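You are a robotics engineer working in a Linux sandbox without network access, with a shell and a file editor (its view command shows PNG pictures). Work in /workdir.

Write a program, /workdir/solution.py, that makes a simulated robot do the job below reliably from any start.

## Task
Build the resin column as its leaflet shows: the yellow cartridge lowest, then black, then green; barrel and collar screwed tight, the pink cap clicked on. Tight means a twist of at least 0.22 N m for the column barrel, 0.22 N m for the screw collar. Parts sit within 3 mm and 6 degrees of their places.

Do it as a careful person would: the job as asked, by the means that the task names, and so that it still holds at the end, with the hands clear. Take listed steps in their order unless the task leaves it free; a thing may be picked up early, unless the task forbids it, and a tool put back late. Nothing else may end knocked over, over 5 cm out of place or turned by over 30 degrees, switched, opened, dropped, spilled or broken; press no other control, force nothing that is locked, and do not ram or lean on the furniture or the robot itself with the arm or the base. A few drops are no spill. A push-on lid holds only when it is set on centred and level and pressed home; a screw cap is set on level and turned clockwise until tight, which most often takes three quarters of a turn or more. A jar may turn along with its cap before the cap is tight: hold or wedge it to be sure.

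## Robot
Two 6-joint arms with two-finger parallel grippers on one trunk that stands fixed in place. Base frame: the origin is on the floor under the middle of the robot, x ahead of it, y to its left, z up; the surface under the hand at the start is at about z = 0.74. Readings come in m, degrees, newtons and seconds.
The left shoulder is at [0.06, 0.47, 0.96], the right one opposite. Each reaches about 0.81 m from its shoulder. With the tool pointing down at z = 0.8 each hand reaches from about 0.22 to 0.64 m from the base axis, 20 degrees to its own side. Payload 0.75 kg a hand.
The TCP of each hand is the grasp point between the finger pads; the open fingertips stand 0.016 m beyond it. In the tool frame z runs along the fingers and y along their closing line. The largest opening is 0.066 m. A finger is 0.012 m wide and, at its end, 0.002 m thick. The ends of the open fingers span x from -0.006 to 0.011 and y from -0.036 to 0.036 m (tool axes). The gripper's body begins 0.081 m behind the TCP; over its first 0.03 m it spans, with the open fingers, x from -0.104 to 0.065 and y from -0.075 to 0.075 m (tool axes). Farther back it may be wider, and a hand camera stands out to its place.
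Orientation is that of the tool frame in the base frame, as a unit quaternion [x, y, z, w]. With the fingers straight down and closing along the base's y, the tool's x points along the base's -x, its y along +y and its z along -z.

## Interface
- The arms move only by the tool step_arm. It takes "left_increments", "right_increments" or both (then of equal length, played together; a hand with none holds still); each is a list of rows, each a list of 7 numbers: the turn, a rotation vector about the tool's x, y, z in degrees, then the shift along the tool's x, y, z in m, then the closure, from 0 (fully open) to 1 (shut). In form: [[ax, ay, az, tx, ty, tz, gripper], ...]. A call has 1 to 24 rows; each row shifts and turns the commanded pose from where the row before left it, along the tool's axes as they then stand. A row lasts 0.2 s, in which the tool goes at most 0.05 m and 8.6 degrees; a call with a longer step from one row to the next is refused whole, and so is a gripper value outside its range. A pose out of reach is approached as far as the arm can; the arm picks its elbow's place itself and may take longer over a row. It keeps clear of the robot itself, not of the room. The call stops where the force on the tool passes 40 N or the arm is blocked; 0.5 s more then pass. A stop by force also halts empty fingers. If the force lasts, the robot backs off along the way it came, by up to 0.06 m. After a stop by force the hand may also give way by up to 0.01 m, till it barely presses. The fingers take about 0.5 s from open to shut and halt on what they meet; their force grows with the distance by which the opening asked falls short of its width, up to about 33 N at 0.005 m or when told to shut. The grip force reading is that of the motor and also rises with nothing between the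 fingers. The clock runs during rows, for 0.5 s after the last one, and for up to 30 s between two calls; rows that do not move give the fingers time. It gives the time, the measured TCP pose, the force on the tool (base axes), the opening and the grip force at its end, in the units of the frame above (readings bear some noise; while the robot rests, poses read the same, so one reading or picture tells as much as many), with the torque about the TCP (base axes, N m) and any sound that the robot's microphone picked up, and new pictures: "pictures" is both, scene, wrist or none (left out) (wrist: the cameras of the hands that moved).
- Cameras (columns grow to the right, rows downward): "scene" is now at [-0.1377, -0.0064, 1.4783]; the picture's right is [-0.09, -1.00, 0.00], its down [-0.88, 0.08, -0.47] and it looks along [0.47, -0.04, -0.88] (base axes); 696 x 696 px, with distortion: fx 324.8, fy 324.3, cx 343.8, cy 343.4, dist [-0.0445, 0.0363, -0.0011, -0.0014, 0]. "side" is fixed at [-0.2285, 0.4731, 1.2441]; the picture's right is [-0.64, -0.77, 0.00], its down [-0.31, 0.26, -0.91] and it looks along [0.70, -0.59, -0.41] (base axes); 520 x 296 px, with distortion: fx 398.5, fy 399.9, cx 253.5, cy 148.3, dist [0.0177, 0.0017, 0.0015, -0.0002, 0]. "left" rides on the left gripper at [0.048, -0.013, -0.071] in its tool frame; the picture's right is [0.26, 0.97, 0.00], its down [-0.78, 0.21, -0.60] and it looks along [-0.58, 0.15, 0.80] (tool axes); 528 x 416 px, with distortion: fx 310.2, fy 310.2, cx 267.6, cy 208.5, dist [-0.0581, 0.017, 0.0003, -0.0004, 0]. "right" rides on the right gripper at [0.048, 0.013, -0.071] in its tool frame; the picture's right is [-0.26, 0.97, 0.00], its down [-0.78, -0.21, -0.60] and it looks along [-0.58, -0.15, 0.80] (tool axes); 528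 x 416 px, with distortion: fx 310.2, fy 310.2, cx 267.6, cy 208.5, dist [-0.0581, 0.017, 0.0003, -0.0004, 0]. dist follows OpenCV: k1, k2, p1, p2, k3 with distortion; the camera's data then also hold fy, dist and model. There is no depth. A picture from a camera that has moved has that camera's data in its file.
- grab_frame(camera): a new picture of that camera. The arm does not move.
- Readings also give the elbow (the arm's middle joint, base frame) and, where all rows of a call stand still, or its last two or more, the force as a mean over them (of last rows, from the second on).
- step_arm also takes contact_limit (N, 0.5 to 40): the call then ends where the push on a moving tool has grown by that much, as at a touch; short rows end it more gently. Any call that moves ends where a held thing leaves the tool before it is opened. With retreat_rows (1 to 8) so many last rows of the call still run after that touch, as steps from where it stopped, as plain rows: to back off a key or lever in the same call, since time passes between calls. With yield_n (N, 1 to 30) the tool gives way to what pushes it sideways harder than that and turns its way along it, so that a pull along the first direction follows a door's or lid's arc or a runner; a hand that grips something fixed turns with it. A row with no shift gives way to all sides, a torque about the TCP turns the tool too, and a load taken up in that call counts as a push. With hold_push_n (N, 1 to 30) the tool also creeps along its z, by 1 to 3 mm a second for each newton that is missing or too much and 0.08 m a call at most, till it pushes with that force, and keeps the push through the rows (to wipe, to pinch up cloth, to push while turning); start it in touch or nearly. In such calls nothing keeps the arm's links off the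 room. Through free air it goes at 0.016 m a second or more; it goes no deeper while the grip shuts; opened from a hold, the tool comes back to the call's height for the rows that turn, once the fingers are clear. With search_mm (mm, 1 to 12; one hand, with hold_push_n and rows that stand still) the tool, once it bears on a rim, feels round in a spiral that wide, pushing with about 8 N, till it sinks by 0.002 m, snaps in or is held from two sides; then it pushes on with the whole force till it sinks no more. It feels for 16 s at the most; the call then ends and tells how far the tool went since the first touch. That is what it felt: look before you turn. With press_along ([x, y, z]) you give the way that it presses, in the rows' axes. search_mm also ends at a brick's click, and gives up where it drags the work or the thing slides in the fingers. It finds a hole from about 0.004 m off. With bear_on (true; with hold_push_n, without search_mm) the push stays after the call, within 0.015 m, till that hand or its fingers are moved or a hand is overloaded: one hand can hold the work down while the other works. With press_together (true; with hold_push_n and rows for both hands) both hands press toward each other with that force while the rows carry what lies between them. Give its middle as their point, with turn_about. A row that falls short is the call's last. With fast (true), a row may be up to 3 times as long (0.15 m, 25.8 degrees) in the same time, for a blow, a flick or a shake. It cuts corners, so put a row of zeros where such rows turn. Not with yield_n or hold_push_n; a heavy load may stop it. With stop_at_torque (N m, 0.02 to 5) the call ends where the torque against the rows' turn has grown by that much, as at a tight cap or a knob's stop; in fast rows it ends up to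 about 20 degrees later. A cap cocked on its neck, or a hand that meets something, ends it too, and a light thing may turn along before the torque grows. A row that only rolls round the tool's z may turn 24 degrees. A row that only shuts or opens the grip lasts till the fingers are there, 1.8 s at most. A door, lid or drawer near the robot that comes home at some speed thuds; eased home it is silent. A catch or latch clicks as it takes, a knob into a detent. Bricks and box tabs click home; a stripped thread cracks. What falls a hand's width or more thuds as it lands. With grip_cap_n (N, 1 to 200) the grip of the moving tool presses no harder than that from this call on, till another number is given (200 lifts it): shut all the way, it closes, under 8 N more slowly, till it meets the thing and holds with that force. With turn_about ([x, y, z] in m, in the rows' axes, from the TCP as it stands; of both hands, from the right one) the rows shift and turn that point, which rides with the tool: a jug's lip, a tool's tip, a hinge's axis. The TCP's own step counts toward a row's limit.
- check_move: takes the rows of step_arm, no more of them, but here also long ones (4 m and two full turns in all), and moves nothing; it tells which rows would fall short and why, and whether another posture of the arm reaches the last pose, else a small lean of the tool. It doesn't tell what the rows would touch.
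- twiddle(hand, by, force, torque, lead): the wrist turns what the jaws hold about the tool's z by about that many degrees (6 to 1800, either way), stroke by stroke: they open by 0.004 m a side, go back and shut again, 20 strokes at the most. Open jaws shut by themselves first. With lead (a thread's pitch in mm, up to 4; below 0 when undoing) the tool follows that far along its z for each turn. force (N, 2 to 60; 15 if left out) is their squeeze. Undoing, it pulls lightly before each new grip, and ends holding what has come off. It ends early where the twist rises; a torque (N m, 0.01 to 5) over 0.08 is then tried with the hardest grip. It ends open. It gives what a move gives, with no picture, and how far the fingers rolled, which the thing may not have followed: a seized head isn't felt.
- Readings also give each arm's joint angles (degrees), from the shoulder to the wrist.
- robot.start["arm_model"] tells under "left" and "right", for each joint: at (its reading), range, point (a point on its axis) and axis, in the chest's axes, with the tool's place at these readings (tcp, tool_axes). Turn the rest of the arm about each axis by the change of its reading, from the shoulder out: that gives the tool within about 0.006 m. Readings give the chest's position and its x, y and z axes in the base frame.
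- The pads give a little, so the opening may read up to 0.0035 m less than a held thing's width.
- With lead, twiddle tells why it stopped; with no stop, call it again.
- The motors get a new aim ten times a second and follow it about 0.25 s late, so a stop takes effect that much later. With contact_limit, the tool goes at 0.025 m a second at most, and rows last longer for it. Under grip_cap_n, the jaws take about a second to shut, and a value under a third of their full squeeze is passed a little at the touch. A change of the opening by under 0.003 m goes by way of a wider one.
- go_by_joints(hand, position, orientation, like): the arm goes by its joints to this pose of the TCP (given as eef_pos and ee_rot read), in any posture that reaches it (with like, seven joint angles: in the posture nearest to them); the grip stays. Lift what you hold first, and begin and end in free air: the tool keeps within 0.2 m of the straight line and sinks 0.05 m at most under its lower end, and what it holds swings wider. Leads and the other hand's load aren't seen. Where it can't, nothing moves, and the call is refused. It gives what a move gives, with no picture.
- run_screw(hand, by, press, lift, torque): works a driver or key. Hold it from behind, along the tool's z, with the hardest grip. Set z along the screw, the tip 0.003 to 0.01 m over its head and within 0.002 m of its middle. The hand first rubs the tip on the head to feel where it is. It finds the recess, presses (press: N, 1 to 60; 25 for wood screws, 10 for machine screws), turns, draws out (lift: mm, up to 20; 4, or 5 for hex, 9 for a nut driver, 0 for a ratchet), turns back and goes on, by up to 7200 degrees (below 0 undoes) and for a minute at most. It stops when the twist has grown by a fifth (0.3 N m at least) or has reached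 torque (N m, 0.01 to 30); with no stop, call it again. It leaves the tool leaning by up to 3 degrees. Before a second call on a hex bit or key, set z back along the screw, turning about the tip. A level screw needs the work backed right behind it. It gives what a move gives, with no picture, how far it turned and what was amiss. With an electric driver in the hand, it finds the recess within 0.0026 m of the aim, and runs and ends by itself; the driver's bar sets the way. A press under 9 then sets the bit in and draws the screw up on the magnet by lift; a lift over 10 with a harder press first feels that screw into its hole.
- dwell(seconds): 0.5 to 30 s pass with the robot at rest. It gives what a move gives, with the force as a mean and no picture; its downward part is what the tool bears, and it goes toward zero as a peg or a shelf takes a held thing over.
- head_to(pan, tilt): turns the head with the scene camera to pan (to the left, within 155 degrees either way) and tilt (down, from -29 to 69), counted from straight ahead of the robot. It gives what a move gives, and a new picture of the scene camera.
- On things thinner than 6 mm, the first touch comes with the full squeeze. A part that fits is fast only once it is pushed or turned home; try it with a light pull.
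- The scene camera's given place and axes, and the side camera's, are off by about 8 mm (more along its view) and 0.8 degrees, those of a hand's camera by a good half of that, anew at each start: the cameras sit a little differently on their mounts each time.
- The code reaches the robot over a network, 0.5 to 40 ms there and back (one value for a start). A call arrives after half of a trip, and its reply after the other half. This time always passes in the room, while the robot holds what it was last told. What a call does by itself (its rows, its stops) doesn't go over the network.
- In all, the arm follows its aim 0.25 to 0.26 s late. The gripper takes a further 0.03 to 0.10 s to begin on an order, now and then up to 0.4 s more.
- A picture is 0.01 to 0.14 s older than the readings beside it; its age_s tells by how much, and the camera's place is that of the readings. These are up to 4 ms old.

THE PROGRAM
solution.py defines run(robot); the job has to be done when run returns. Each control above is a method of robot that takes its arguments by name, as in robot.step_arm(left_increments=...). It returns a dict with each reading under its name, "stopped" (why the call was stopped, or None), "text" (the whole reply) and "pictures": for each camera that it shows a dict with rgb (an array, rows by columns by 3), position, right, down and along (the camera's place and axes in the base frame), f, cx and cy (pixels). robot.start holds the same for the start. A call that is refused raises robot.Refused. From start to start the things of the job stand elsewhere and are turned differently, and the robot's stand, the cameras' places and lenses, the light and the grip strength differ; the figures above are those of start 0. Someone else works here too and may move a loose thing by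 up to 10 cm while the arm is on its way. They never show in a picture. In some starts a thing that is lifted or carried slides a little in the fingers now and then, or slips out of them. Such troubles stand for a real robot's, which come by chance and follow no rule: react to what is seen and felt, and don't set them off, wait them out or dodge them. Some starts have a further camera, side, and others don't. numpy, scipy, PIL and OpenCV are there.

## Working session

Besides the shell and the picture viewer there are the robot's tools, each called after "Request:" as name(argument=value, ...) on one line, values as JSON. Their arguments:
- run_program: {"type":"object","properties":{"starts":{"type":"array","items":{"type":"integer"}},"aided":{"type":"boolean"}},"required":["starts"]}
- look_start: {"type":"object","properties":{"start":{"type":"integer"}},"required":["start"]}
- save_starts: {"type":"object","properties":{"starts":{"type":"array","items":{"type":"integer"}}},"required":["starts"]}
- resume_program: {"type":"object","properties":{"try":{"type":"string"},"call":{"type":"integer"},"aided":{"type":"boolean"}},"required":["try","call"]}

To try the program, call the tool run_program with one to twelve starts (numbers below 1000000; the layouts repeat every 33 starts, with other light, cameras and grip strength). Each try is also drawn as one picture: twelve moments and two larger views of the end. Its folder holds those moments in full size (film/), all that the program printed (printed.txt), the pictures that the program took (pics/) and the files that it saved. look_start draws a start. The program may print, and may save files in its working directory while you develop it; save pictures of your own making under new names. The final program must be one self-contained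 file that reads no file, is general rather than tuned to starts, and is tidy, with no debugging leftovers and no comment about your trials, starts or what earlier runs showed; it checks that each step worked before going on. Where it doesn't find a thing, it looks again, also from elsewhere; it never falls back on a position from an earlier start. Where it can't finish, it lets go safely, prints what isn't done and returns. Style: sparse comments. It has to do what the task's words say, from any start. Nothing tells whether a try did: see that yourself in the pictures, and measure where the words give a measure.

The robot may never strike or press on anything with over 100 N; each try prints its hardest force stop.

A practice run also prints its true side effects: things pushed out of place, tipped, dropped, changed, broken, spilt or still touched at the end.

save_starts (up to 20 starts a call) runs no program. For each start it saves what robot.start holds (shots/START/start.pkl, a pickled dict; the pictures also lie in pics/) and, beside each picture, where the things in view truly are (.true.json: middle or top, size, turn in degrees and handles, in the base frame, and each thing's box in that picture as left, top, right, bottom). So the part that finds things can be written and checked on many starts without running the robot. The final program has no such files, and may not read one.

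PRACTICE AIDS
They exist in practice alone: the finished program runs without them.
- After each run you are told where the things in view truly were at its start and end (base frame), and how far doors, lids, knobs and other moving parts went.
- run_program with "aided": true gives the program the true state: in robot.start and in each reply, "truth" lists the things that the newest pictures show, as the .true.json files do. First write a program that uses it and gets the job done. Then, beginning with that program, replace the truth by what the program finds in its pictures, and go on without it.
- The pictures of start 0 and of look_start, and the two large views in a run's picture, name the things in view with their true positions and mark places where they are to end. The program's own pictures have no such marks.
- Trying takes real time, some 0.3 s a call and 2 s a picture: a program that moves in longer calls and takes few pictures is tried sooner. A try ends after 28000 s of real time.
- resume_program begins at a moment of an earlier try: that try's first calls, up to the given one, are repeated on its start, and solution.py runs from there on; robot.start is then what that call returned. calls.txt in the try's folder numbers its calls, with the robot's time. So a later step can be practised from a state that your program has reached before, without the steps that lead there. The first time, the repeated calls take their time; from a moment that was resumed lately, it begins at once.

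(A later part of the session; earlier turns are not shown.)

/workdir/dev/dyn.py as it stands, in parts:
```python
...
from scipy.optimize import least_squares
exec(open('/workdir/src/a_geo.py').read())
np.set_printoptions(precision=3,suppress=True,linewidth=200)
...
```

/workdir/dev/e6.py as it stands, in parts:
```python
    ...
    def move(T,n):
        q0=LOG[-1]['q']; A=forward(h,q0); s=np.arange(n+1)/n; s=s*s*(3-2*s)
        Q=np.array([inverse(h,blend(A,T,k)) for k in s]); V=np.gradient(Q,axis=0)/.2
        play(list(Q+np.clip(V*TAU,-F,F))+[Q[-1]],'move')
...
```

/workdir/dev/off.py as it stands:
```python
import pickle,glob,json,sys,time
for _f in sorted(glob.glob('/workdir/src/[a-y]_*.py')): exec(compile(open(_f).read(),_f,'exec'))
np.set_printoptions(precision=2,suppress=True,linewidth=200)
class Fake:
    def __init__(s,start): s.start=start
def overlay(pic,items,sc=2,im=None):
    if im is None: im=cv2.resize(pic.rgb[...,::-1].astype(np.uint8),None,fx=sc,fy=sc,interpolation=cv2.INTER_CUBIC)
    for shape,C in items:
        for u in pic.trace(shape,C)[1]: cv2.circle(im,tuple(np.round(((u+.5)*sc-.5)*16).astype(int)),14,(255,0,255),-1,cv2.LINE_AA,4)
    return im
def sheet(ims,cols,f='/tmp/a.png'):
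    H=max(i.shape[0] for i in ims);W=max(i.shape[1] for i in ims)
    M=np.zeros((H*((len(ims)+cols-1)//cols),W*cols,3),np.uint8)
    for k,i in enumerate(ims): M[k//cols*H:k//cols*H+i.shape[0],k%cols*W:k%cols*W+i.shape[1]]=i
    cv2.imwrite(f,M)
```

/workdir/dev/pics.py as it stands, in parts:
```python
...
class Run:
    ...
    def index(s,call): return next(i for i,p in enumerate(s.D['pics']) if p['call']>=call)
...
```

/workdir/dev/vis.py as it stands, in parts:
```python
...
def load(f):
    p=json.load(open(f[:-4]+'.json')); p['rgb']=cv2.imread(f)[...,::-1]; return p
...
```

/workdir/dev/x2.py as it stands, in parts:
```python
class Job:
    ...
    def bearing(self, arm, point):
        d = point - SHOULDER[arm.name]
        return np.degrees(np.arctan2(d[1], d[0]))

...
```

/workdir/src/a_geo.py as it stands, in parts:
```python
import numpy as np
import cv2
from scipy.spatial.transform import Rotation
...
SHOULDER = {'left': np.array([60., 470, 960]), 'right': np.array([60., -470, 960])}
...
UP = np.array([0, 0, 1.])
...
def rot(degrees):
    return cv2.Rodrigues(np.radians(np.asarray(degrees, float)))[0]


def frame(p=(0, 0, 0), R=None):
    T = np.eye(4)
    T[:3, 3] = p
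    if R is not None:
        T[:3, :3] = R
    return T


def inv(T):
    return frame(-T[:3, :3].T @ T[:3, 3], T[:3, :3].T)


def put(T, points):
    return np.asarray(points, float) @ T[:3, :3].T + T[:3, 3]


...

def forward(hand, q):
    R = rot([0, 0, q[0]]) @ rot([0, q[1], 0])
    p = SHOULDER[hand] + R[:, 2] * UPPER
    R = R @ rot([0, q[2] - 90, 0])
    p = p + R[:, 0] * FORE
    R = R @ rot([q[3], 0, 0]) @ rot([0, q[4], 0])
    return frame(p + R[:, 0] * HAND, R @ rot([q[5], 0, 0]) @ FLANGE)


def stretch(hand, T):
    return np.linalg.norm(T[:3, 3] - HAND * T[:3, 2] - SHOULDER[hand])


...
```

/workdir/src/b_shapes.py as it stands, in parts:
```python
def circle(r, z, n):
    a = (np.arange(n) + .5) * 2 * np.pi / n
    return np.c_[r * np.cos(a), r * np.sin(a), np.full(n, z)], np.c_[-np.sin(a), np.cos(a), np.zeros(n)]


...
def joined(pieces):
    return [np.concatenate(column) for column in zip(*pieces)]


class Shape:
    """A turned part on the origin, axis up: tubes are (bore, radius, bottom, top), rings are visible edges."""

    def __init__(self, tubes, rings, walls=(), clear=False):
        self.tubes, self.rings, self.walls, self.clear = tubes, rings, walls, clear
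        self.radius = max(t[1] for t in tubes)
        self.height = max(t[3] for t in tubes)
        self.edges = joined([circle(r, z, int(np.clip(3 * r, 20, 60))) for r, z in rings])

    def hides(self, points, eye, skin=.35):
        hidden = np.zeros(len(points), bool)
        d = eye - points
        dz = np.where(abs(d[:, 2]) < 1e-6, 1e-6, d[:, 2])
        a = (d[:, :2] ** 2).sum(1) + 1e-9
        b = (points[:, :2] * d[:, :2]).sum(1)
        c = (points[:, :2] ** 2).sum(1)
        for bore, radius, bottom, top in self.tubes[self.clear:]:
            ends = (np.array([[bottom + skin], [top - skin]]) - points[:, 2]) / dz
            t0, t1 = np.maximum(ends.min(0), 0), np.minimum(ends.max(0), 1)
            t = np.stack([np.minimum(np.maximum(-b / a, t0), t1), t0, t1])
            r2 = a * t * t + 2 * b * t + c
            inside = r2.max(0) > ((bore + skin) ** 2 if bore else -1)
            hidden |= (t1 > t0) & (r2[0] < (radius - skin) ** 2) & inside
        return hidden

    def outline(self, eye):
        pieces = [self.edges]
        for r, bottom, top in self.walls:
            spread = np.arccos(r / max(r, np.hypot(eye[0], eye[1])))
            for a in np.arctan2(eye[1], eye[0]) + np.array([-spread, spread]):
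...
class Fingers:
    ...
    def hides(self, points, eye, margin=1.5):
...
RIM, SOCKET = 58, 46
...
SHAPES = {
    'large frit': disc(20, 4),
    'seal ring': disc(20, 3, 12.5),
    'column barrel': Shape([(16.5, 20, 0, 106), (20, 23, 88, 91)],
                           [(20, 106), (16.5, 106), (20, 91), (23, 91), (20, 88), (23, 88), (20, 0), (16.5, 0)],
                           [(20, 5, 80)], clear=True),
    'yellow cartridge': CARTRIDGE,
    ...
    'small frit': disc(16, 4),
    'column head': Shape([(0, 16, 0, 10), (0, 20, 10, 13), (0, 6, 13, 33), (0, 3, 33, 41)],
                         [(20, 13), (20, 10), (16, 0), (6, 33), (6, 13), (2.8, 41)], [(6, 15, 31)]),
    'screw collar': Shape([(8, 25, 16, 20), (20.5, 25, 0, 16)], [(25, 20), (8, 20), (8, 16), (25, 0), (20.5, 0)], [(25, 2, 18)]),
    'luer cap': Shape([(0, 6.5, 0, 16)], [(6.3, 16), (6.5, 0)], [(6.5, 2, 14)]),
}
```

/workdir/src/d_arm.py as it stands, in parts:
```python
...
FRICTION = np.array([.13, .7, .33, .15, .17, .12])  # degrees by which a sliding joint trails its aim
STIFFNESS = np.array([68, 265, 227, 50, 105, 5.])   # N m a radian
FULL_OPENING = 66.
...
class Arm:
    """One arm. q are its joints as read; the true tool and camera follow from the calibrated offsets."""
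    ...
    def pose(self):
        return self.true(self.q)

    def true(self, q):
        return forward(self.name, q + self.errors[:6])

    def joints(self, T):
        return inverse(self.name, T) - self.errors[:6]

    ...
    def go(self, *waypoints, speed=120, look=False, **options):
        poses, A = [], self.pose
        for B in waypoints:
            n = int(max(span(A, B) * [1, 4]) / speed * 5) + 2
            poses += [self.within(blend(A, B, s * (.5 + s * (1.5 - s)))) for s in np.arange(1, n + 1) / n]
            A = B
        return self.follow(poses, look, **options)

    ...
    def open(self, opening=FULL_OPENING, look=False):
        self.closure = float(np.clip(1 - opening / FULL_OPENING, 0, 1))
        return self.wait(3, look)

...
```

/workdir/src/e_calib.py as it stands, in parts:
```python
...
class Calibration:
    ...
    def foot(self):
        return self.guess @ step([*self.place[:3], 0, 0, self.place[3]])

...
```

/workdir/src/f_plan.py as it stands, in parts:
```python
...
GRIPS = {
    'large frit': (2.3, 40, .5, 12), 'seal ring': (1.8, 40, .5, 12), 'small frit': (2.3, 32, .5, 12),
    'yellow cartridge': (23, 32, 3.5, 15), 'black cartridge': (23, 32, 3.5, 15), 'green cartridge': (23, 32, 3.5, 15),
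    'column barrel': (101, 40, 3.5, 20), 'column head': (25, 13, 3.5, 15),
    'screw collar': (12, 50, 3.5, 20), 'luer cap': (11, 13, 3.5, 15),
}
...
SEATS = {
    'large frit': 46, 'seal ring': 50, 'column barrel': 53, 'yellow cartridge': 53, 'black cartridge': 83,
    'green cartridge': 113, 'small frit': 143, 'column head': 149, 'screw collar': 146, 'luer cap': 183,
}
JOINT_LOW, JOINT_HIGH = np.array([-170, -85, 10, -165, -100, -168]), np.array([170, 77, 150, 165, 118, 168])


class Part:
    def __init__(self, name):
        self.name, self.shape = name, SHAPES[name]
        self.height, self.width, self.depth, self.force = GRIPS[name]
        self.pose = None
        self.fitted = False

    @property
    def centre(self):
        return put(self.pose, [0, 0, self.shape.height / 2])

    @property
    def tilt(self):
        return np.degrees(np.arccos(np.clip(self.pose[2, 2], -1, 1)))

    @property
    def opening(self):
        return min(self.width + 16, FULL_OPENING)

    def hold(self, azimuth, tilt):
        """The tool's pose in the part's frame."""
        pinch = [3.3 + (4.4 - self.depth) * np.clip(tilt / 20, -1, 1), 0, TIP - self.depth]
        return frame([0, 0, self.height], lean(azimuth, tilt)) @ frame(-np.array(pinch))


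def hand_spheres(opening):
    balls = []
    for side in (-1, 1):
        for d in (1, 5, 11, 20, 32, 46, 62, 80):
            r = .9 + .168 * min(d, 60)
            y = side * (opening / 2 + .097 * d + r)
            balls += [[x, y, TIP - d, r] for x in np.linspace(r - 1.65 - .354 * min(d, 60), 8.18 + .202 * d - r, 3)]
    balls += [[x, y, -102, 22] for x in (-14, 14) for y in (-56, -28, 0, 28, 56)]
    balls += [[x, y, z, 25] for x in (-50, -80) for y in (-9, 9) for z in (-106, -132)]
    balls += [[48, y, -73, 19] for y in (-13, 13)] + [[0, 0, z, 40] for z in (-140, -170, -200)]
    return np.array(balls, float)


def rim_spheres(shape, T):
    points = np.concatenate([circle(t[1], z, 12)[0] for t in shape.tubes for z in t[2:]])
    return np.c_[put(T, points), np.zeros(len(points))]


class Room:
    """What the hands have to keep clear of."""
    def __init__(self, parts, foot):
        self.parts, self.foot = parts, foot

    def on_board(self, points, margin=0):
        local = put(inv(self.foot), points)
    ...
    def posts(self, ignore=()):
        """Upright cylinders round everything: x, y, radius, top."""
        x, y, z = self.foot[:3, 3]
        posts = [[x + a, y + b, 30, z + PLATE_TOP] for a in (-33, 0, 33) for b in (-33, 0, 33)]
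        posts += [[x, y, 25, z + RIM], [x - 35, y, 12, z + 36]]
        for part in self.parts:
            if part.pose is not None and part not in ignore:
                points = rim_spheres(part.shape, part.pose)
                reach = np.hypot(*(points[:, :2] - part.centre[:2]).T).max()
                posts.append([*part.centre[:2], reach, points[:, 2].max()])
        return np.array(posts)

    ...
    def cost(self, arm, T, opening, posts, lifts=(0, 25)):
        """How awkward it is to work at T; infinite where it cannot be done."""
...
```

```bash
cd /workdir; sed -n 76,135p runs/019_start2/log.txt | cut -c1-200; grep -h "stroke" runs/019_start3/log.txt | sed -n 1,40p | cut -c1-170
```

```text
[133 267] stroke 360 lag -0.52 [ 0.42  1.05 56.76] [0.06, -0.24, 0.05] [-1.8, 1.4, 0.2] 39.3 T[470, 171, 856] t0 z[803, 909] @133 146.0 -90.0
[139 281] stroke 420 lag 0.09 [-0.12  2.48 57.68] [0.2, -0.33, 0.03] [-3.9, 2.7, 1.1] 39.0 T[471, 171, 856] t0 z[803, 909] @139 86.0 -90.0
[143 289] stroke 432 lag -0.43 [-0.07  1.69 57.31] [0.22, 0.15, 0.06] [2.4, -1.4, 4.2] 39.0 T[471, 171, 856] t0 z[803, 909] @143 74.0 -90.0
[144 291] stroke 444 lag -0.64 [ 0.21  1.56 57.15] [0.2, 0.19, 0.04] [2.2, -1.4, 5.9] 39.0 T[471, 171, 856] t0 z[803, 909] @144 62.0 -90.0
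[145 293] stroke 456 lag -0.61 [-0.02  1.98 57.22] [0.1, -0.32, 0.01] [-3.8, 2.6, 0.9] 38.9 T[471, 171, 856] t0 z[803, 909] @145 50.0 -90.0
[146 295] stroke 468 lag -0.37 [ 0.16  1.82 57.09] [-0.04, -0.22, 0.06] [-4.1, 3.3, 0.3] 38.9 T[471, 171, 856] t0 z[803, 909] @146 37.0 -90.0
[147 297] stroke 480 lag 0.11 [-0.04  1.78 56.98] [0.14, -0.4, 0.03] [-3.6, 3.2, 0.4] 39.1 T[471, 171, 856] t0 z[803, 909] @147 25.0 -90.0
[151 305] stroke 492 lag 0.05 [ 0.29  1.56 57.99] [0.0, -0.17, 0.03] [-1.6, 1.6, -0.8] 39.3 T[470, 171, 856] t0 z[803, 909] @151 12.0 -90.0
[152 307] stroke 504 lag -0.52 [-0.03  1.56 57.85] [0.01, -0.18, 0.0] [-3.0, 2.6, 0.7] 39.3 T[470, 171, 856] t0 z[803, 909] @152 0.0 -90.0
[153 309] stroke 516 lag -0.36 [ 0.27  1.56 58.  ] [0.05, -0.17, 0.02] [-2.7, 1.7, 0.2] 39.3 T[471, 171, 856] t0 z[803, 909] @153 -12.0 -90.0
[154 311] stroke 528 lag -0.21 [ 0.2   1.43 57.88] [-0.04, -0.1, 0.02] [-2.6, 0.7, -0.6] 39.3 T[471, 171, 856] t0 z[802, 909] @154 -24.0 -90.0
[155 313] stroke 540 lag -0.0 [ 0.13  1.53 57.97] [0.01, -0.35, 0.05] [-5.9, 3.5, -0.5] 39.3 T[471, 171, 856] t0 z[803, 909] @155 -36.0 -90.0
[159 321] stroke 552 lag -0.77 [ 0.9   1.76 57.89] [-0.07, -0.17, 0.01] [-0.5, 1.5, -0.1] 38.6 T[471, 171, 855] t0 z[802, 908] @159 -48.0 -90.0
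[160 323] stroke 564 lag -0.16 [ 0.66  1.53 57.54] [0.04, -0.22, 0.03] [-2.0, 0.5, 0.2] 38.5 T[471, 171, 855] t0 z[802, 908] @160 -60.0 -90.0
[161 325] stroke 576 lag -0.61 [ 0.42  1.49 57.51] [0.07, -0.11, 0.07] [-2.2, 1.4, -0.9] 38.5 T[470, 171, 855] t0 z[802, 908] @161 -72.0 -90.0
[162 327] stroke 588 lag -0.01 [ 0.51  1.47 57.49] [0.0, -0.22, 0.02] [-3.4, 2.4, -0.2] 38.5 T[471, 171, 855] t0 z[802, 908] @162 -84.0 -90.0
[163 329] stroke 600 lag -0.01 [ 0.43  1.12 57.36] [0.15, -0.11, 0.02] [2.3, -1.8, -0.1] 38.5 T[470, 171, 855] t0 z[802, 908] @163 -96.0 -90.0
[169 340] stroke 612 lag 0.05 [-0.96  1.86 58.21] [-0.04, -0.07, -0.01] [-2.9, 2.1, -1.2] 38.7 T[471, 171, 855] t0 z[802, 908] @169 -109.0 -90.0
[170 342] stroke 624 lag -0.42 [-0.88  2.02 58.15] [0.16, -0.22, 0.01] [-6.7, 5.4, -3.7] 38.7 T[470, 171, 855] t0 z[802, 908] @170 -120.0 -90.0
[171 344] stroke 636 lag -0.73 [-0.72  2.3  57.7 ] [-0.13, -0.13, 0.07] [-2.9, 1.9, -1.1] 38.7 T[470, 171, 855] t0 z[802, 908] @171 -132.0 -90.0
[172 346] stroke 648 lag -0.25 [-0.34  2.03 57.  ] [0.17, 0.22, 0.05] [2.0, -1.3, 3.5] 38.8 T[471, 171, 855] t0 z[802, 908] @172 -146.0 -90.0
[173 348] stroke 660 lag -0.06 [-0.07  2.06 56.97] [0.07, 0.29, -0.03] [1.8, -0.8, 1.1] 38.8 T[470, 171, 855] t0 z[802, 908] @173 -158.0 -90.0
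[177 356] stroke 672 lag -0.66 [ 0.98  1.7  55.8 ] [-0.04, -0.18, 0.01] [-1.3, -0.1, -0.2] 39.3 T[470, 171, 855] t0 z[802, 908] @177 -170.0 -90.0
[178 358] stroke 684 lag 0.2 [ 1.59  0.97 55.64] [0.04, -0.09, 0.03] [0.4, 0.9, -0.3] 39.3 T[470, 171, 855] t0 z[802, 908] @178 177.0 -90.0
[179 360] stroke 696 lag -0.36 [ 0.78  1.15 55.91] [-0.05, -0.26, 0.07] [-2.7, 2.8, -0.6] 39.3 T[470, 171, 855] t0 z[802, 908] @179 166.0 -90.0
[180 362] stroke 708 lag -0.1 [ 0.41  1.04 55.89] [0.0, -0.11, 0.05] [-1.1, 1.6, 0.2] 39.3 T[470, 171, 855] t0 z[802, 908] @180 154.0 -90.0
[181 364] stroke 720 lag -0.26 [ 0.49  0.89 55.77] [0.03, -0.33, 0.03] [-1.5, 0.9, -0.8] 39.3 T[470, 171, 855] t0 z[801, 908] @181 142.0 -90.0
[187 374] stroke 732 lag -0.97 [-1.05  1.51 55.41] [-0.01, 0.17, 0.1] [1.0, -0.5, 2.9] 38.8 T[470, 171, 854] t0 z[801, 908] @187 132.0 -90.0
[188 376] stroke 744 lag -2.36 [ 0.24  0.76 55.35] [0.16, -0.15, 0.33] [-2.6, 1.7, -0.5] 38.8 T[470, 171, 854] t0 z[801, 907] @188 125.0 -90.0
[189 378] stroke 756 lag -2.5 [-0.1   0.83 55.32] [-0.03, -0.18, 0.36] [-2.6, 1.8, 0.5] 38.9 T[470, 171, 855] t0 z[801, 908] @189 122.0 -90.0
[190 380] stroke 768 lag -1.62 [-0.63  1.62 54.21] [0.15, -0.09, 0.27] [0.2, -0.6, -0.2] 38.9 T[470, 171, 854] t0 z[801, 908] @190 122.0 -90.0
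[191 382] stroke 780 lag -1.86 [-1.34  1.7  53.6 ] [0.02, 0.28, 0.26] [1.1, -1.1, 0.8] 39.2 T[470, 171, 854] t0 z[801, 907] @191 120.0 -91.0
[195 390] stroke 792 lag -3.14 [ 0.98  0.91 53.82] [0.02, -0.07, 0.44] [1.6, -0.5, -0.4] 38.8 T[470, 172, 854] t0 z[801, 907] @195 120.0 -91.0
[196 392] stroke 804 lag -1.19 [ 0.07  1.3  53.18] [0.1, 0.15, 0.2] [3.4, -2.9, 0.9] 38.9 T[470, 172, 854] t0 z[801, 907] @196 120.0 -91.0
[197 394] stroke 816 lag -2.96 [-0.71  0.94 52.62] [0.0, -0.19, 0.39] [-2.3, 1.0, -0.2] 38.9 T[470, 172, 854] t0 z[801, 907] @197 119.0 -91.0
[198 396] stroke 828 lag -1.22 [-1.05  2.48 52.11] [-0.04, -0.13, 0.18] [-0.7, 0.9, 0.0] 38.6 T[470, 172, 854] t0 z[801, 907] @198 119.0 -91.0
[199 398] stroke 840 lag -2.49 [-1.02  1.41 52.19] [-0.02, 0.3, 0.28] [0.9, -0.5, 0.4] 39.2 T[470, 172, 854] t0 z[801, 907] @199 119.0 -91.0
[204 408] stroke 852 lag -2.82 [-2.14  1.89 51.52] [-0.08, -0.09, 0.4] [-5.5, 3.9, -0.7] 38.8 T[470, 172, 854] t0 z[801, 907] @204 119.0 -91.0
[205 410] stroke 864 lag -1.93 [-0.98  2.   50.86] [-0.1, 0.0, 0.29] [-0.7, 0.8, 0.4] 38.8 T[470, 172, 854] t0 z[801, 907] @205 118.0 -91.0
[206 412] stroke 876 lag -3.29 [ 0.55  0.52 50.52] [0.05, -0.24, 0.5] [-0.2, 0.2, 0.1] 39.0 T[470, 172, 854] t0 z[801, 907] @206 118.0 -91.0
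[207 413] stroke 888 lag -1.57 [-0.48  1.92 49.91] [0.12, 0.12, 0.16] [0.6, 1.0, 0.7] 39.0 T[470, 172, 854] t0 z[801, 907] @207 118.0 -91.0
[208 415] stroke 900 lag -2.64 [-1.24  1.61 49.7 ] [0.08, 0.17, 0.4] [2.3, -2.6, 0.9] 39.0 T[470, 172, 854] t0 z[801, 907] @208 117.0 -92.0
[212 424] stroke 912 lag -2.7 [-0.33  1.29 48.44] [0.35, 0.17, 0.45] [2.0, -2.6, 2.6] 38.8 T[470, 171, 854] t0 z[801, 908] @212 117.0 -92.0
[213 426] stroke 924 lag -1.68 [ 0.44  1.47 47.98] [0.21, 0.12, 0.26] [1.8, -1.1, -0.1] 38.7 T[470, 171, 854] t0 z[801, 908] @213 117.0 -92.0
[214 428] stroke 936 lag -3.81 [-0.71  1.32 47.52] [0.15, -0.26, 0.57] [-2.6, 1.1, 0.6] 38.8 T[470, 171, 854] t0 z[801, 908] @214 117.0 -92.0
[215 430] stroke 948 lag -2.59 [-3.58  4.65 47.24] [0.15, 0.22, 0.31] [-2.1, 1.7, -0.8] 39.2 T[471, 172, 854] t0 z[801, 907] @215 116.0 -93.0
[216 432] stroke 960 lag -3.82 [-0.61  4.47 47.3 ] [0.13, 0.11, 0.46] [-2.6, 1.0, -0.6] 38.7 T[472, 173, 854] t0 z[801, 907] @216 114.0 -94.0
[221 441] stroke 972 lag -2.94 [ 1.03  2.74 47.03] [0.27, 0.18, 0.42] [3.6, -2.4, 2.0] 39.3 T[472, 173, 854] t0 z[801, 907] @221 114.0 -94.0
[222 443] stroke 984 lag -3.21 [-0.89  5.14 47.09] [0.02, -0.16, 0.44] [-5.9, 4.7, 0.8] 39.0 T[474, 174, 854] t0 z[801, 907] @222 112.0 -96.0
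[223 445] stroke 996 lag -3.01 [ 1.4   9.56 47.24] [0.16, -0.2, 0.34] [-5.9, 6.0, -0.2] 38.6 T[477, 176, 854] t0 z[801, 907] @223 108.0 -100.0
[224 447] stroke 1008 lag -2.03 [ 5.09 10.93 47.3 ] [0.05, 0.41, -0.02] [1.7, 2.3, 0.2] 38.6 T[481, 175, 855] t0 z[801, 908] @224 102.0 -106.0
[225 450] stroke 1020 lag -2.44 [ 5.48 13.73 46.99] [-0.03, 0.03, 0.19] [-5.6, 6.2, 0.6] 37.7 T[482, 174, 854] t0 z[801, 907] @225 102.0 -106.0
[230 459] stroke 1032 lag -2.29 [-1.03  6.91 48.62] [0.37, 0.03, 0.34] [-2.6, 2.9, 3.9] 35.9 T[483, 174, 855] t1 z[801, 909] @230 102.0 -106.0
[231 461] stroke 1044 lag -1.63 [ 2.68 10.79 49.85] [-0.04, 0.12, 0.07] [-5.6, 6.7, 2.9] 31.9 T[488, 173, 857] t3 z[802, 911] @231 100.0 -108.0
[232 463] stroke 1056 lag -1.63 [ 8.67 19.12 48.61] [0.12, 0.01, -0.05] [-1.9, 7.4, 4.9] 29.5 T[493, 177, 856] t2 z[802, 910] @232 94.0 -114.0
[233 465] stroke 1068 lag -2.32 [ 9.96 24.12 48.41] [-0.04, 0.01, -0.04] [-5.4, 10.4, 4.8] 24.2 T[495, 177, 856] t2 z[802, 911] @233 92.0 -116.0
[234 467] stroke 1080 lag -2.4 [13.13 24.7  50.86] [0.14, 0.1, 0.0] [-2.7, 10.0, 7.0] 10.7 T[496, 173, 858] t4 z[804, 913] @234 91.0 -117.0
[239 478] stroke 1092 lag 0.13 [-2.71  1.21 46.73] [-0.06, -0.16, -0.05] [-1.7, 0.4, -3.3] 0.0 T[501, 182, 854] t0 z[801, 907] @239 84.0 -124.0
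[240 480] stroke 1104 lag -0.1 [-3.27  1.44 46.3 ] [0.08, -0.09, -0.01] [0.2, -1.0, -2.3] 0.0 T[501, 182, 854] t0 z[801, 907] @240 84.0 -124.0
[241 482] stroke 1116 lag -0.12 [-1.55  1.03 45.95] [0.02, -0.11, 0.03] [0.2, 0.2, -2.9] 0.0 T[501, 182, 854] t0 z[801, 907] @241 84.0 -124.0
[92 167] stroke 60 lag -0.23 [-0.22  1.26 56.75] [0.15, -0.01, -0.01] [-0.1, 1.3, 1.9] 38.6 T[520, 120, 858] t0 z[805, 911] @92 134.0 -90.0
[96 179] stroke 120 lag -0.14 [-0.24  1.49 57.3 ] [0.01, -0.21, 0.08] [-3.9, 2.4, 0.1] 39.3 T[520, 120, 858] t0 z[805, 911] @96 73.0 -90.0
[102 193] stroke 180 lag -0.15 [-0.32  1.6  58.3 ] [0.08, -0.17, 0.02] [-4.3, 3.0, -1.3] 38.7 T[520, 121, 857] t0 z[804, 910] @102 14.0 -90.0
[106 204] stroke 240 lag -0.09 [ 0.04  0.96 58.56] [0.15, -0.07, -0.01] [-2.1, 0.8, -2.4] 38.6 T[520, 121, 857] t0 z[804, 910] @106 -47.0 -90.0
[112 219] stroke 300 lag 0.23 [-0.19  1.73 59.68] [0.08, -0.03, -0.02] [1.3, -1.4, 0.6] 39.1 T[520, 120, 857] t0 z[804, 910] @112 -108.0 -90.0
[116 231] stroke 360 lag 0.02 [ 0.09  0.48 59.12] [0.13, 0.24, -0.12] [8.0, -5.0, 4.9] 39.0 T[520, 121, 856] t0 z[803, 909] @116 -169.0 -90.0
[120 242] stroke 420 lag -0.02 [-0.15  1.56 58.99] [0.11, -0.14, 0.05] [-1.1, 0.4, 0.1] 38.6 T[520, 121, 856] t0 z[803, 909] @120 131.0 -90.0
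[126 252] stroke 432 lag -0.42 [ 0.3   1.2  59.72] [0.12, 0.09, 0.08] [3.6, -2.0, 2.0] 38.8 T[520, 121, 856] t0 z[803, 909] @126 118.0 -90.0
[127 254] stroke 444 lag -0.4 [-0.11  1.33 59.61] [0.18, 0.12, 0.06] [2.3, -2.5, 2.6] 38.8 T[520, 121, 856] t0 z[803, 909] @127 106.0 -90.0
[128 256] stroke 456 lag -0.11 [ 0.16  1.14 59.61] [0.03, -0.25, 0.06] [-4.4, 2.9, 0.3] 38.8 T[520, 121, 856] t0 z[803, 909] @128 94.0 -90.0
[129 258] stroke 468 lag 0.04 [-0.2   1.35 59.48] [0.06, -0.12, 0.04] [-1.0, 0.6, -0.4] 38.8 T[520, 121, 856] t0 z[803, 909] @129 82.0 -90.0
[130 260] stroke 480 lag 0.09 [-0.11  1.05 59.75] [0.15, -0.01, 0.0] [1.2, -0.4, -0.6] 38.8 T[520, 121, 856] t0 z[803, 909] @130 70.0 -90.0
[134 268] stroke 492 lag -0.3 [-0.18  1.08 60.17] [0.08, -0.02, 0.03] [3.6, -4.3, 1.5] 38.9 T[520, 121, 856] t0 z[803, 909] @134 57.0 -90.0
[135 270] stroke 504 lag -0.43 [-0.53  1.59 60.19] [-0.06, -0.18, 0.06] [-4.2, 3.1, -1.0] 38.9 T[520, 121, 856] t0 z[803, 909] @135 45.0 -90.0
[136 272] stroke 516 lag 0.03 [-0.4   1.18 60.31] [0.06, -0.12, 0.05] [-3.8, 3.3, -4.5] 38.9 T[520, 121, 856] t0 z[803, 909] @136 33.0 -90.0
[137 274] stroke 528 lag -0.19 [-0.78  1.69 59.95] [0.01, 0.08, 0.0] [-0.3, -0.6, -2.9] 38.9 T[520, 121, 855] t0 z[802, 909] @137 21.0 -90.0
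[138 277] stroke 540 lag -0.1 [-0.48  2.42 60.13] [0.07, -0.33, 0.06] [-6.1, 4.2, -1.6] 38.9 T[520, 121, 856] t0 z[802, 909] @138 9.0 -90.0
[145 288] stroke 552 lag -0.26 [ 0.3   0.64 59.9 ] [0.01, -0.22, 0.03] [-5.8, 3.3, -4.9] 38.7 T[520, 121, 856] t0 z[802, 909] @145 -3.0 -90.0
[146 290] stroke 564 lag -0.38 [ 0.72  0.83 59.49] [0.05, -0.07, 0.05] [-0.9, 1.7, 1.0] 38.6 T[520, 121, 855] t0 z[802, 908] @146 -14.0 -90.0
[147 292] stroke 576 lag -0.21 [ 1.06  0.59 59.23] [0.08, -0.2, 0.03] [-1.4, 0.9, -1.7] 38.6 T[520, 121, 855] t0 z[802, 908] @147 -26.0 -90.0
[148 294] stroke 588 lag 0.03 [ 0.21  0.74 59.49] [0.12, 0.06, 0.01] [-0.1, -0.3, -2.7] 38.9 T[520, 121, 855] t0 z[802, 908] @148 -39.0 -90.0
[149 296] stroke 600 lag -0.08 [ 0.33  0.94 59.2 ] [0.06, 0.11, -0.06] [3.6, -2.3, 2.0] 38.7 T[520, 121, 855] t0 z[802, 908] @149 -50.0 -90.0
[153 304] stroke 612 lag -0.41 [ 0.32  1.24 59.77] [-0.02, -0.2, 0.05] [-4.5, 3.6, -1.2] 38.7 T[520, 121, 855] t0 z[802, 908] @153 -64.0 -90.0
[154 306] stroke 624 lag -0.37 [ 0.32  0.9  59.44] [0.11, -0.06, 0.06] [-2.0, 0.9, 0.9] 38.7 T[520, 121, 855] t0 z[802, 908] @154 -76.0 -90.0
[155 308] stroke 636 lag -0.44 [ 0.25  0.92 59.62] [0.19, 0.07, 0.0] [2.3, -1.8, 0.6] 38.7 T[520, 121, 855] t0 z[802, 908] @155 -88.0 -90.0
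[156 310] stroke 648 lag -0.46 [ 0.32  1.1  59.3 ] [0.16, 0.04, 0.02] [3.1, -1.3, 3.0] 38.7 T[520, 121, 855] t0 z[802, 908] @156 -100.0 -90.0
[157 312] stroke 660 lag 0.24 [ 0.24  0.79 59.25] [0.15, 0.15, -0.05] [3.8, -2.7, 2.6] 38.7 T[520, 121, 855] t0 z[802, 908] @157 -113.0 -90.0
[164 323] stroke 672 lag -0.28 [-0.07  0.8  59.42] [-0.01, -0.14, 0.04] [-1.0, 0.3, 0.7] 39.2 T[520, 121, 855] t0 z[802, 908] @164 -125.0 -90.0
[165 325] stroke 684 lag -0.4 [ 0.08  1.63 59.51] [0.22, 0.09, 0.01] [6.7, -4.0, 2.2] 39.2 T[520, 121, 855] t0 z[802, 908] @165 -137.0 -90.0
[166 327] stroke 696 lag -0.32 [-0.16  1.06 59.48] [0.12, -0.05, 0.04] [-2.7, 0.3, 0.3] 39.2 T[520, 121, 855] t0 z[802, 908] @166 -149.0 -90.0
[167 329] stroke 708 lag -0.3 [-0.28  1.35 59.36] [0.04, -0.26, 0.07] [-3.3, 3.0, 0.6] 39.2 T[520, 121, 854] t0 z[801, 908] @167 -161.0 -90.0
[168 331] stroke 720 lag -0.02 [-0.24  1.67 59.19] [0.06, -0.36, 0.03] [-2.6, 1.5, -0.9] 39.2 T[520, 121, 854] t0 z[801, 907] @168 -174.0 -90.0
[173 340] stroke 732 lag -1.2 [ 0.78  0.86 60.17] [-0.22, 0.08, 0.09] [-0.5, -0.2, 0.2] 38.8 T[520, 121, 854] t0 z[801, 907] @173 178.0 -90.0
[174 342] stroke 744 lag -2.77 [ 1.14 -0.2  59.88] [0.19, 0.07, 0.43] [3.4, -2.8, 1.5] 38.8 T[520, 121, 854] t0 z[801, 907] @174 173.0 -90.0
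[175 344] stroke 756 lag -2.16 [-0.12 -4.07 59.68] [0.02, -0.15, 0.41] [1.4, -3.3, -1.0] 38.6 T[517, 119, 854] t0 z[801, 907] @175 168.0 -94.0
[176 346] stroke 768 lag -1.09 [-4.75 -9.06 59.88] [0.03, -0.01, 0.27] [4.8, -5.9, -0.9] 38.2 T[511, 117, 854] t0 z[801, 908] @176 162.0 -99.0
[177 348] stroke 780 lag 0.65 [ -8.67 -13.38  59.81] [-0.13, 0.12, 0.03] [1.7, -4.4, -1.6] 36.9 T[507, 116, 854] t0 z[801, 907] @177 158.0 -103.0
[181 356] stroke 792 lag -0.33 [-1.02 -7.7  61.9 ] [-0.29, -0.19, 0.11] [-1.2, -0.6, -0.1] 32.4 T[504, 116, 855] t1 z[802, 909] @181 157.0 -104.0
[564 953] stroke 60 lag 0.47 [ -4.3   -6.07 157.43] [0.11, 0.18, -0.03] [2.4, -5.0, 2.2] 49.1 T[516, 113, 919] t1 z[909, 930] @564 109.0 -104.0
[571 969] stroke 120 lag 0.27 [  0.5   -0.27 159.5 ] [0.09, 0.14, -0.06] [3.4, -1.9, 1.0] 50.1 T[520, 120, 921] t0 z[911, 931] @571 55.0 -104.0
```

```bash
cd /workdir; python - <<'E'
import re
s=open('src/b_shapes.py').read()
old=s[s.index('class Shape:'):s.index('    def hides(self, points, eye, skin')]
new='''class Shape:
    """A turned part on the origin, axis up.

    Tubes and glass are (bore, radius, bottom, top), rings are visible edges (radius, height) and walls are
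    visible flanks (radius, bottom, top).
    """

    def __init__(self, tubes, rings, walls=(), glass=()):
        self.tubes, self.rings, self.walls = tubes, rings, walls
        self.bulk = [*tubes, *glass]
        self.radius = max(t[1] for t in self.bulk)
        self.height = max(t[3] for t in self.bulk)
        self.edges = joined([circle(r, z, int(np.clip(3 * r, 20, 60))) for r, z in rings])

    @classmethod
    def stack(cls, layers):
        """One shape made of (shape, height) layers."""
        return cls([(a, b, low + z, top + z) for s, z in layers for a, b, low, top in s.tubes],
                   [(r, level + z) for s, z in layers for r, level in s.rings],
                   [(r, low + z, top + z) for s, z in layers for r, low, top in s.walls])

'''
s=s.replace(old,new).replace('self.tubes[self.clear:]','self.tubes')
s=s.replace("Shape([(16.5, 20, 0, 106), (20, 23, 88, 91)],","Shape([(20, 23, 88, 91)],").replace("[(20, 5, 80)], clear=True),","[(20, 5, 80)], glass=[(16.5, 20, 0, 106)]),")
s=s.replace("(0, 6, 13, 33), (0, 3, 33, 41)]","(0, 6.35, 13, 33), (0, 3, 33, 41)]").replace("(6, 33), (6, 13), (2.8, 41)], [(6, 15, 31)]","(6.35, 33), (6.35, 13), (2.8, 41)], [(6.35, 15, 31)]")
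s=s.replace("Shape([(0, 6.5, 0, 16)], [(6.3, 16), (6.5, 0)], [(6.5, 2, 14)])","Shape([(0, 6.5, 1, 15), (0, 5.5, 0, 16)], [(5.5, 16), (6.5, 15), (6.5, 1)], [(6.5, 2, 14)])")
open('src/b_shapes.py','w').write(s)
s=open('src/f_plan.py').read()
s=s.replace('for t in shape.tubes for z','for t in shape.bulk for z')
open('src/f_plan.py','w').write(s)
s=open('src/d_arm.py').read()
s=s.replace('105, 5.]','105, 9.]')
open('src/d_arm.py','w').write(s)
E
python - <<'E'
exec(open('/workdir/dev/off.py').read())
import pickle,timeit
st=pickle.load(open('/workdir/shots/0/start.pkl','rb'))
arm=Arm(Fake(st),'left'); parts=[Part(n) for n in SEATS]
for i,p in enumerate(parts): p.pose=frame([400,-200+40*i,748])
room=Room(parts,frame([470,-30,748])); posts=room.posts([parts[7]])
T=parts[7].pose@parts[7].hold(-40,20)
print(timeit.timeit(lambda:room.cost(arm,T,50,posts),number=200)/200, room.cost(arm,T,50,posts))
print(timeit.timeit(lambda:parts[7].hold(-40,20),number=200)/200, timeit.timeit(lambda:hand_spheres(50),number=200)/200, timeit.timeit(lambda:arm.joints(T),number=200)/200)
print([k for k in st])
E
cat runs/019_start2/printed.txt | tail -20 | cut -c1-400; ls runs/019_start2
```

```text
0.0010375250400011281 inf
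4.626121999535826e-05 0.0001566784899932827 7.496096500290151e-05
['stopped', 'text', 'clock', 'left_eef_pos', 'left_ee_rot', 'left_force', 'left_wrist_torque', 'left_opening', 'left_gripper_force', 'left_joint angles', 'left_elbow', 'right_eef_pos', 'right_ee_rot', 'right_force', 'right_wrist_torque', 'right_opening', 'right_gripper_force', 'right_joint angles', 'right_elbow', 'chest position', 'chest axes', 'head pan, tilt', 'pictures', 'arm_model']
  File "solution.py", line 893, in run
    job.pick(arm, part, az, t)
    ~~~~~~~~^^^^^^^^^^^^^^^^^^
  File "solution.py", line 791, in pick
    arm.go(frame(3 * UP) @ T, T, speed=30)
    ~~~~~~^^^^^^^^^^^^^^^^^^^^^^^^^^^^^^^^
  File "solution.py", line 434, in go
    return self.follow(poses, look, **options)
           ~~~~~~~~~~~^^^^^^^^^^^^^^^^^^^^^^^^
  File "solution.py", line 708, in _logged
    r = _follow(self, poses, *a, **kw)
  File "solution.py", line 426, in follow
    return self.play(targets + targets[-1:] + [path[-1]], look, **options)
           ~~~~~~~~~^^^^^^^^^^^^^^^^^^^^^^^^^^^^^^^^^^^^^^^^^^^^^^^^^^^^^^
  File "solution.py", line 416, in play
    return self.send(rows, look, **options)
           ~~~~~~~~~^^^^^^^^^^^^^^^^^^^^^^^
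  File "solution.py", line 403, in send
    raise Stopped(self.reply['stopped'])
<run_path>.Stopped: stopped in row 11 (left hand): the force on the tool passed its limit at 40 N (the readings are from after the stop); the commanded pose is now the measured one
calls.txt
data.pkl
film
film.png
log.txt
pics
printed.txt
solution.py
```

```bash
cd /workdir; python - <<'E'
s=open('src/a_geo.py').read()
s=s.replace("import numpy as np\n","from collections import namedtuple\nfrom functools import lru_cache\n\nimport numpy as np\n",1)
s=s.replace('''def inv(T):''','''def upright(z, azimuth=0):
    return frame([0, 0, z], rot([0, 0, azimuth]))


def inv(T):''')
s=s.replace('''def stretch(hand, T):''','''def bearing(hand, point):
    d = point - SHOULDER[hand]
    return np.degrees(np.arctan2(d[1], d[0]))


def stretch(hand, T):''')
s=s.replace('''def forward(hand, q):''','''def tilt_of(T):
    return np.degrees(np.arccos(np.clip(T[2, 2], -1, 1)))


def levelled(T):
    """T turned about its own z till its y is level."""
    return T @ upright(0, np.degrees(np.arctan2(-T[2, 1], -T[2, 0])) if tilt_of(T) > 3 else
                       -np.degrees(np.arctan2(T[1, 0], T[0, 0])))


def forward(hand, q):''')
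open('src/a_geo.py','w').write(s)

s=open('src/f_plan.py').read()
old=s[s.index('class Part:'):s.index('    @property\n    def opening')]
s=s.replace(old,'''Move = namedtuple('Move', 'cost arm tilt azimuth spot turn sweep')


class Part:
    def __init__(self, name):
        self.name, self.shape, self.seat = name, SHAPES[name], SEATS[name]
        self.height, self.width, self.depth, self.force = GRIPS[name]
        self.mouth = MOUTHS.get(name, BARREL_TOP)
        self.thin = self.shape.height < 6
        self.screwed = name in ('column barrel', 'screw collar')
        self.pose = None
        self.fitted = False

    @property
    def centre(self):
        return put(self.pose, [0, 0, self.shape.height / 2])

''')
s=s.replace("JOINT_LOW, JOINT_HIGH","""# Height of the underside as the part meets what it goes into or over; the barrel's top for the others.
MOUTHS = {'large frit': RIM, 'seal ring': RIM, 'column barrel': RIM, 'screw collar': 162, 'luer cap': 190}
BARREL_TOP, COLUMN_TOP = 159, 199
JOINT_LOW, JOINT_HIGH""",1)
s=s.replace("def hand_spheres(opening):","@lru_cache\ndef hand_spheres(opening):")
s=s.replace('''        self.parts, self.foot = parts, foot
''','''        self.parts, self.foot = parts, foot
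        self.rails = []
''')
s=s.replace('''        posts += [[x, y, 25, z + RIM], [x - 35, y, 12, z + 36]]
''','''        posts += [[x, y, 25, z + RIM], [x - 35, y, 12, z + 36]]
''')
s+='''


class Planner:
    """Chooses the arm and the grasp, and a spot to set a part down where it can't be fitted in one go."""

    def __init__(self, arms, room):
        self.arms, self.room = arms, room

    def grasp(self, arm, part, pose, tilt, posts):
        """The cheapest azimuth for holding the part at this pose: (cost, azimuth)."""
        options = [(np.inf, 0)]
        for azimuth in range(-180, 180, 15):
            T = pose @ part.hold(azimuth, tilt)
            if T[2, 2] < -.5 and abs(T[2, 1]) < .4:
                options.append((self.room.cost(arm, T, part.opening, posts) + 60 * abs(T[2, 1]), azimuth))
        return min(options)

    def fitting(self, arm, part, tilt, posts):
        """The cheapest way to bring the part to the column: (cost, azimuth, degrees to turn from there)."""
        turns = bearing(arm.name, self.room.foot[:3, 3]) + np.arange(60, -61, -10)
        mouth = self.room.foot @ upright(part.mouth)
        costs = [self.room.cost(arm, mouth @ part.hold(turn, tilt), part.opening, posts, (5, 15)) for turn in turns]
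        steps = range(4, 12) if part.screwed else [0]
        return min((max(costs[i:i + n + 1]) + (400 / n if n else 0) + .3 * tilt + 2 * max(0, tilt - 30), turns[i], 10 * n)
                   for n in steps for i in range(len(turns) - n))

    def direct(self, part, pose, posts, endings):
        moves = []
        for (arm, tilt), (cost, turn, sweep) in endings.items():
            if cost < np.inf:
                more, azimuth = self.grasp(arm, part, pose, tilt, posts)
                moves.append(Move(cost + more, arm, tilt, azimuth, None, turn, sweep))
        return min(moves, key=lambda move: move.cost, default=Move(np.inf, *[None] * 6))

    def spots(self, posts):
        """A few free places on the board, the handiest first."""
        grid = put(self.room.foot, [[x, y, 0] for x in range(-135, 70, 15) for y in range(-225, 226, 15)])
        taken = np.r_[posts[:, :3], np.reshape(self.room.rails, (-1, 3))]
        free = (np.linalg.norm(grid[:, None, :2] - taken[:, :2], axis=2) - taken[:, 2]).min(1)
        far = np.max([np.linalg.norm(grid - shoulder, axis=1) for shoulder in SHOULDER.values()], 0)
        chosen = []
        for i in np.argsort(far - 5 * np.minimum(free, 55)):
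            if free[i] > 32 and len(chosen) < 4 and all(np.linalg.norm(grid[i] - spot) > 50 for spot in chosen):
                chosen.append(grid[i])
        return chosen

    def relays(self, part, posts, endings, lying):
        tilts = [side * t for side in (1, -1) for t in (range(45, 140, 15) if lying else range(10, 56, 5))]
        picks = {(arm, t): self.grasp(arm, part, part.pose, t, posts) for arm in self.arms for t in tilts}
        for spot in self.spots(posts):
            for yaw in range(0, 360, 45) if lying else [0]:
                pose = frame(spot)
                if lying:
                    pose = frame(spot + part.shape.radius * UP, rot([0, 0, yaw]) @ rot([0, 90, 0]))
                    pose = pose @ upright(-part.shape.height / 2)
                    onward = min(self.grasp(arm, part, pose, t, posts)[0] for arm in self.arms for t in (-45, 45))
                else:
                    onward = self.direct(part, pose, posts, endings).cost
                for (arm, tilt), (cost, azimuth) in picks.items():
                    if cost + onward < np.inf:
                        more, turn = self.grasp(arm, part, pose, tilt, posts)
                        yield Move(cost + more + onward + 45, arm, tilt, azimuth, pose, turn, 0)

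    def plan(self, part, tall=False):
        """The next move for the part; with tall, as if the whole column stood already."""
        posts = self.room.posts([part])
        endings = {(arm, t): self.fitting(arm, part, t, posts) for arm in self.arms for t in range(10, 46, 5)}
        if tall:
            posts = np.r_[posts, [[*self.room.foot[:2, 3], 25, self.room.foot[2, 3] + part.mouth]]]
        best = self.direct(part, part.pose, posts, endings)
        for lying in (False, True):
            if best.cost > (1e6 if lying else 90):
                best = min([best, *self.relays(part, posts, endings, lying)], key=lambda move: move.cost)
        return best
'''
open('src/f_plan.py','w').write(s)
E
cat > dev/plantest.py <<'E'
exec(open('/workdir/dev/off.py').read())
TN = {'yellow cartridge': 'resin cartridge', 'black cartridge': 'carbon cartridge', 'green cartridge': 'guard cartridge'}
def load_truth(s):
    T={}
    for f in glob.glob(f'/workdir/shots/{s}/pics/*.true.json'):
        d=json.load(open(f))
        for t in (d if isinstance(d,list) else d.get('things',d)): T[t['name']]=t
    return T
if __name__=='__main__':
  for s in map(int,sys.argv[1:]):
    T=load_truth(s); st=pickle.load(open(f'/workdir/shots/{s}/start.pkl','rb'))
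    arms=[Arm(Fake(st),n) for n in SHOULDER]; parts=[Part(n) for n in SEATS]
    c=np.array(T['column foot']['centre'])*1000; room=Room(parts,frame([c[0],c[1],748])); pl=Planner(arms,room)
    for p in parts:
        t=T[TN.get(p.name,p.name)]; c=np.array(t['centre'])*1000
        R=rot([0,0,180])@rot([0,t['tilt'],0]) if t['tilt']<80 else rot([0,0,t['yaw']])@rot([0,90,0])
        p.pose=levelled(frame(c,R)@upright(-p.shape.height/2))
    out=[]; t0=time.time()
    for p in parts:
        for k in range(4):
            m=pl.plan(p)
            if m.cost==np.inf: out.append(p.name[:3]+':NONE'); break
            out.append('%s:%s%d/%.0f%s'%(p.name.split()[-1 if 'col' in p.name[:3] else 0][:3],m.arm.name[0],m.tilt,m.cost,'' if m.spot is None else '>>')+('s%d'%m.sweep if m.sweep else ''))
            if m.spot is None: break
            p.pose=m.spot
        p.pose=room.foot@upright(p.seat)
    print(s,' '.join(out),'%.0fs'%(time.time()-t0),flush=True)
E
(python dev/plantest.py $(seq 0 16) > /tmp/p1.txt 2>&1 & python dev/plantest.py $(seq 17 32) > /tmp/p2.txt 2>&1; wait); cat /tmp/p1.txt /tmp/p2.txt
```

```text
0 lar:r20/21 sea:r10/23 bar:l30/89s80 yel:r25/9 bla:l30/24 gre:r25/17 sma:l30/41 hea:r20/11 scr:r30/75s100 lue:r20/24 2s
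1 lar:l15/27 sea:l25/23 bar:l25/65s80 yel:l20/8 bla:l20/21 gre:r30/24 sma:l20/36 hea:l20/18 scr:r30/100s80 lue:r30/26 4s
2 lar:l10/29 sea:l10/20 bar:l10/47s110 yel:l10/4 bla:l10/3 gre:l10/8 sma:l10/32 hea:l10/4 scr:l30/61s110 lue:l15/13 2s
3 lar:l10/21 sea:l10/20 bar:l20/53s110 yel:l10/12 bla:l15/8 gre:l30/9 sma:l10/32 hea:l15/5 scr:l20/69s100 lue:l15/17 2s
4 lar:r20/21 sea:r10/23 bar:l30/89s80 yel:r20/18 bla:l40/47 gre:r20/7 sma:l30/41 hea:r20/9 scr:r30/79s100 lue:r20/29 2s
5 lar:l10/26 sea:l10/19 bar:l10/47s110 yel:l10/4 bla:l10/6 gre:l15/5 sma:l10/31 hea:l10/3 scr:l25/58s110 lue:l30/48 2s
6 lar:l25/35 sea:l30/29 bar:l30/93s80 yel:l30/23 bla:l30/25 gre:r35/42 sma:l30/41 hea:l30/20 scr:r40/134s80 lue:l35/41 5s
7 lar:l10/24 sea:l10/19 bar:l15/52s100 yel:l30/9 bla:l10/15 gre:l10/7 sma:l10/30 hea:l15/18 scr:l20/76s110 lue:NONE 4s
8 lar:l10/22 sea:l10/19 bar:l15/53s100 yel:l15/16 bla:l15/11 gre:l30/9 sma:l10/30 hea:l10/8 scr:r10/102>> scr:l20/56s110 lue:l15/15 4s
9 lar:l10/26 sea:l10/19 bar:l10/47s110 yel:l10/3 bla:l10/16 gre:l10/8 sma:l10/31 hea:l10/4 scr:l20/56s110 lue:l30/26 2s
10 lar:l10/27 sea:l10/19 bar:l10/48s110 yel:l15/6 bla:l10/4 gre:l30/38 sma:l10/31 hea:l10/8 scr:r15/96>> scr:l10/51s110 lue:r40/79>> lue:l10/10 5s
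11 lar:l25/35 sea:l30/26 bar:l30/91s80 yel:l30/18 bla:l30/16 gre:r35/44 sma:l30/41 hea:r35/38 scr:r40/135s80 lue:NONE 5s
12 lar:l10/26 sea:l10/19 bar:l10/48s110 yel:l40/55 bla:l20/59 gre:l10/15 sma:l10/31 hea:l30/24 scr:l10/57s110 lue:l20/16 2s
13 lar:l10/22 sea:l10/19 bar:l20/52s110 yel:l10/8 bla:l30/21 gre:r35/43 sma:l10/30 hea:l15/5 scr:r10/102>> scr:l20/56s110 lue:NONE 5s
14 lar:r20/21 sea:r10/23 bar:r25/63s100 yel:r20/20 bla:l30/16 gre:r20/15 sma:l30/41 hea:l30/22 scr:r25/72s100 lue:r20/25 2s
15 lar:l25/34 sea:l30/25 bar:l30/90s80 yel:l30/22 bla:l30/23 gre:r35/44 sma:l30/41 hea:l30/12 scr:r40/134s80 lue:l30/37 4s
16 lar:r20/21 sea:r10/23 bar:l30/91s80 yel:r20/7 bla:r20/14 gre:r20/18 sma:l30/41 hea:l30/19 scr:r30/79s100 lue:r20/29 3s
17 lar:l10/29 sea:l10/20 bar:l10/48s110 yel:l10/5 bla:l40/53 gre:l10/10 sma:l10/32 hea:l10/3 scr:l10/51s110 lue:l20/27 2s
18 lar:l10/21 sea:l10/20 bar:l20/53s110 yel:l15/5 bla:l15/16 gre:l15/11 sma:l10/32 hea:l20/21 scr:r10/104>> scr:l25/58s110 lue:r-45/95>> lue:l15/13 5s
19 lar:r20/21 sea:r10/23 bar:l30/95s80 yel:r20/20 bla:l30/19 gre:r20/11 sma:l30/41 hea:r20/17 scr:r30/73s100 lue:r20/19 4s
20 lar:l25/34 sea:r10/23 bar:r25/58s100 yel:r20/9 bla:l30/19 gre:r20/15 sma:l30/41 hea:r25/9 scr:r30/78s100 lue:NONE 3s
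21 lar:r30/25 sea:r20/34 bar:l20/125>> bar:r30/78s80 yel:r30/21 bla:r30/21 gre:r30/20 sma:l35/63 hea:r40/44 scr:r30/95s80 lue:r30/32 4s
22 lar:l10/24 sea:l10/22 bar:l20/52s110 yel:l15/5 bla:l15/10 gre:r-90/67>> gre:r40/44 sma:l10/29 hea:l15/10 scr:r-10/102>> scr:l20/56s110 lue:l15/20 8s
23 lar:l10/21 sea:l10/20 bar:l40/96s110 yel:l15/9 bla:l40/45 gre:l15/6 sma:l10/32 hea:l30/24 scr:l30/74s110 lue:l25/16 3s
24 lar:r20/21 sea:r10/23 bar:l30/95s80 yel:r20/18 bla:l30/17 gre:r20/10 sma:l30/41 hea:l30/21 scr:r30/76s100 lue:r20/23 4s
25 lar:l15/27 sea:l20/22 bar:l30/64s100 yel:r45/67 bla:l20/21 gre:l20/8 sma:l20/35 hea:l20/22 scr:l30/80s100 lue:r45/82 2s
26 lar:l30/48 sea:l35/49 bar:l40/126s60 yel:r40/71 bla:l35/56 gre:r45/67 sma:l35/64 hea:l40/48 scr:r45/183s40 lue:l40/58 2s
27 lar:l25/34 sea:r10/23 bar:r25/58s100 yel:r20/19 bla:r20/16 gre:r20/22 sma:l30/41 hea:r30/20 scr:r30/74s100 lue:r20/20 3s
28 lar:l25/34 sea:l30/25 bar:l30/85s80 yel:l30/22 bla:l30/16 gre:l30/19 sma:l30/41 hea:l30/30 scr:r40/134s80 lue:NONE 4s
29 lar:l10/21 sea:l10/20 bar:l15/59s100 yel:l35/24 bla:l10/13 gre:l15/5 sma:l10/32 hea:l15/6 scr:r25/107>> scr:l20/58s100 lue:l35/46 4s
30 lar:l10/29 sea:l10/20 bar:l10/48s110 yel:l10/17 bla:l10/3 gre:l-55/111>> gre:l10/3 sma:l10/32 hea:l20/19 scr:l25/61s110 lue:l10/10 2s
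31 lar:r30/28 sea:r20/34 bar:r30/80s80 yel:r30/19 bla:r30/22 gre:r30/10 sma:l35/63 hea:r30/19 scr:l40/138s60 lue:r30/31 2s
32 lar:r25/30 sea:r20/34 bar:l40/127s60 yel:r30/20 bla:l35/46 gre:r30/24 sma:l35/63 hea:r30/18 scr:r30/95s80 lue:r30/30 4s
```

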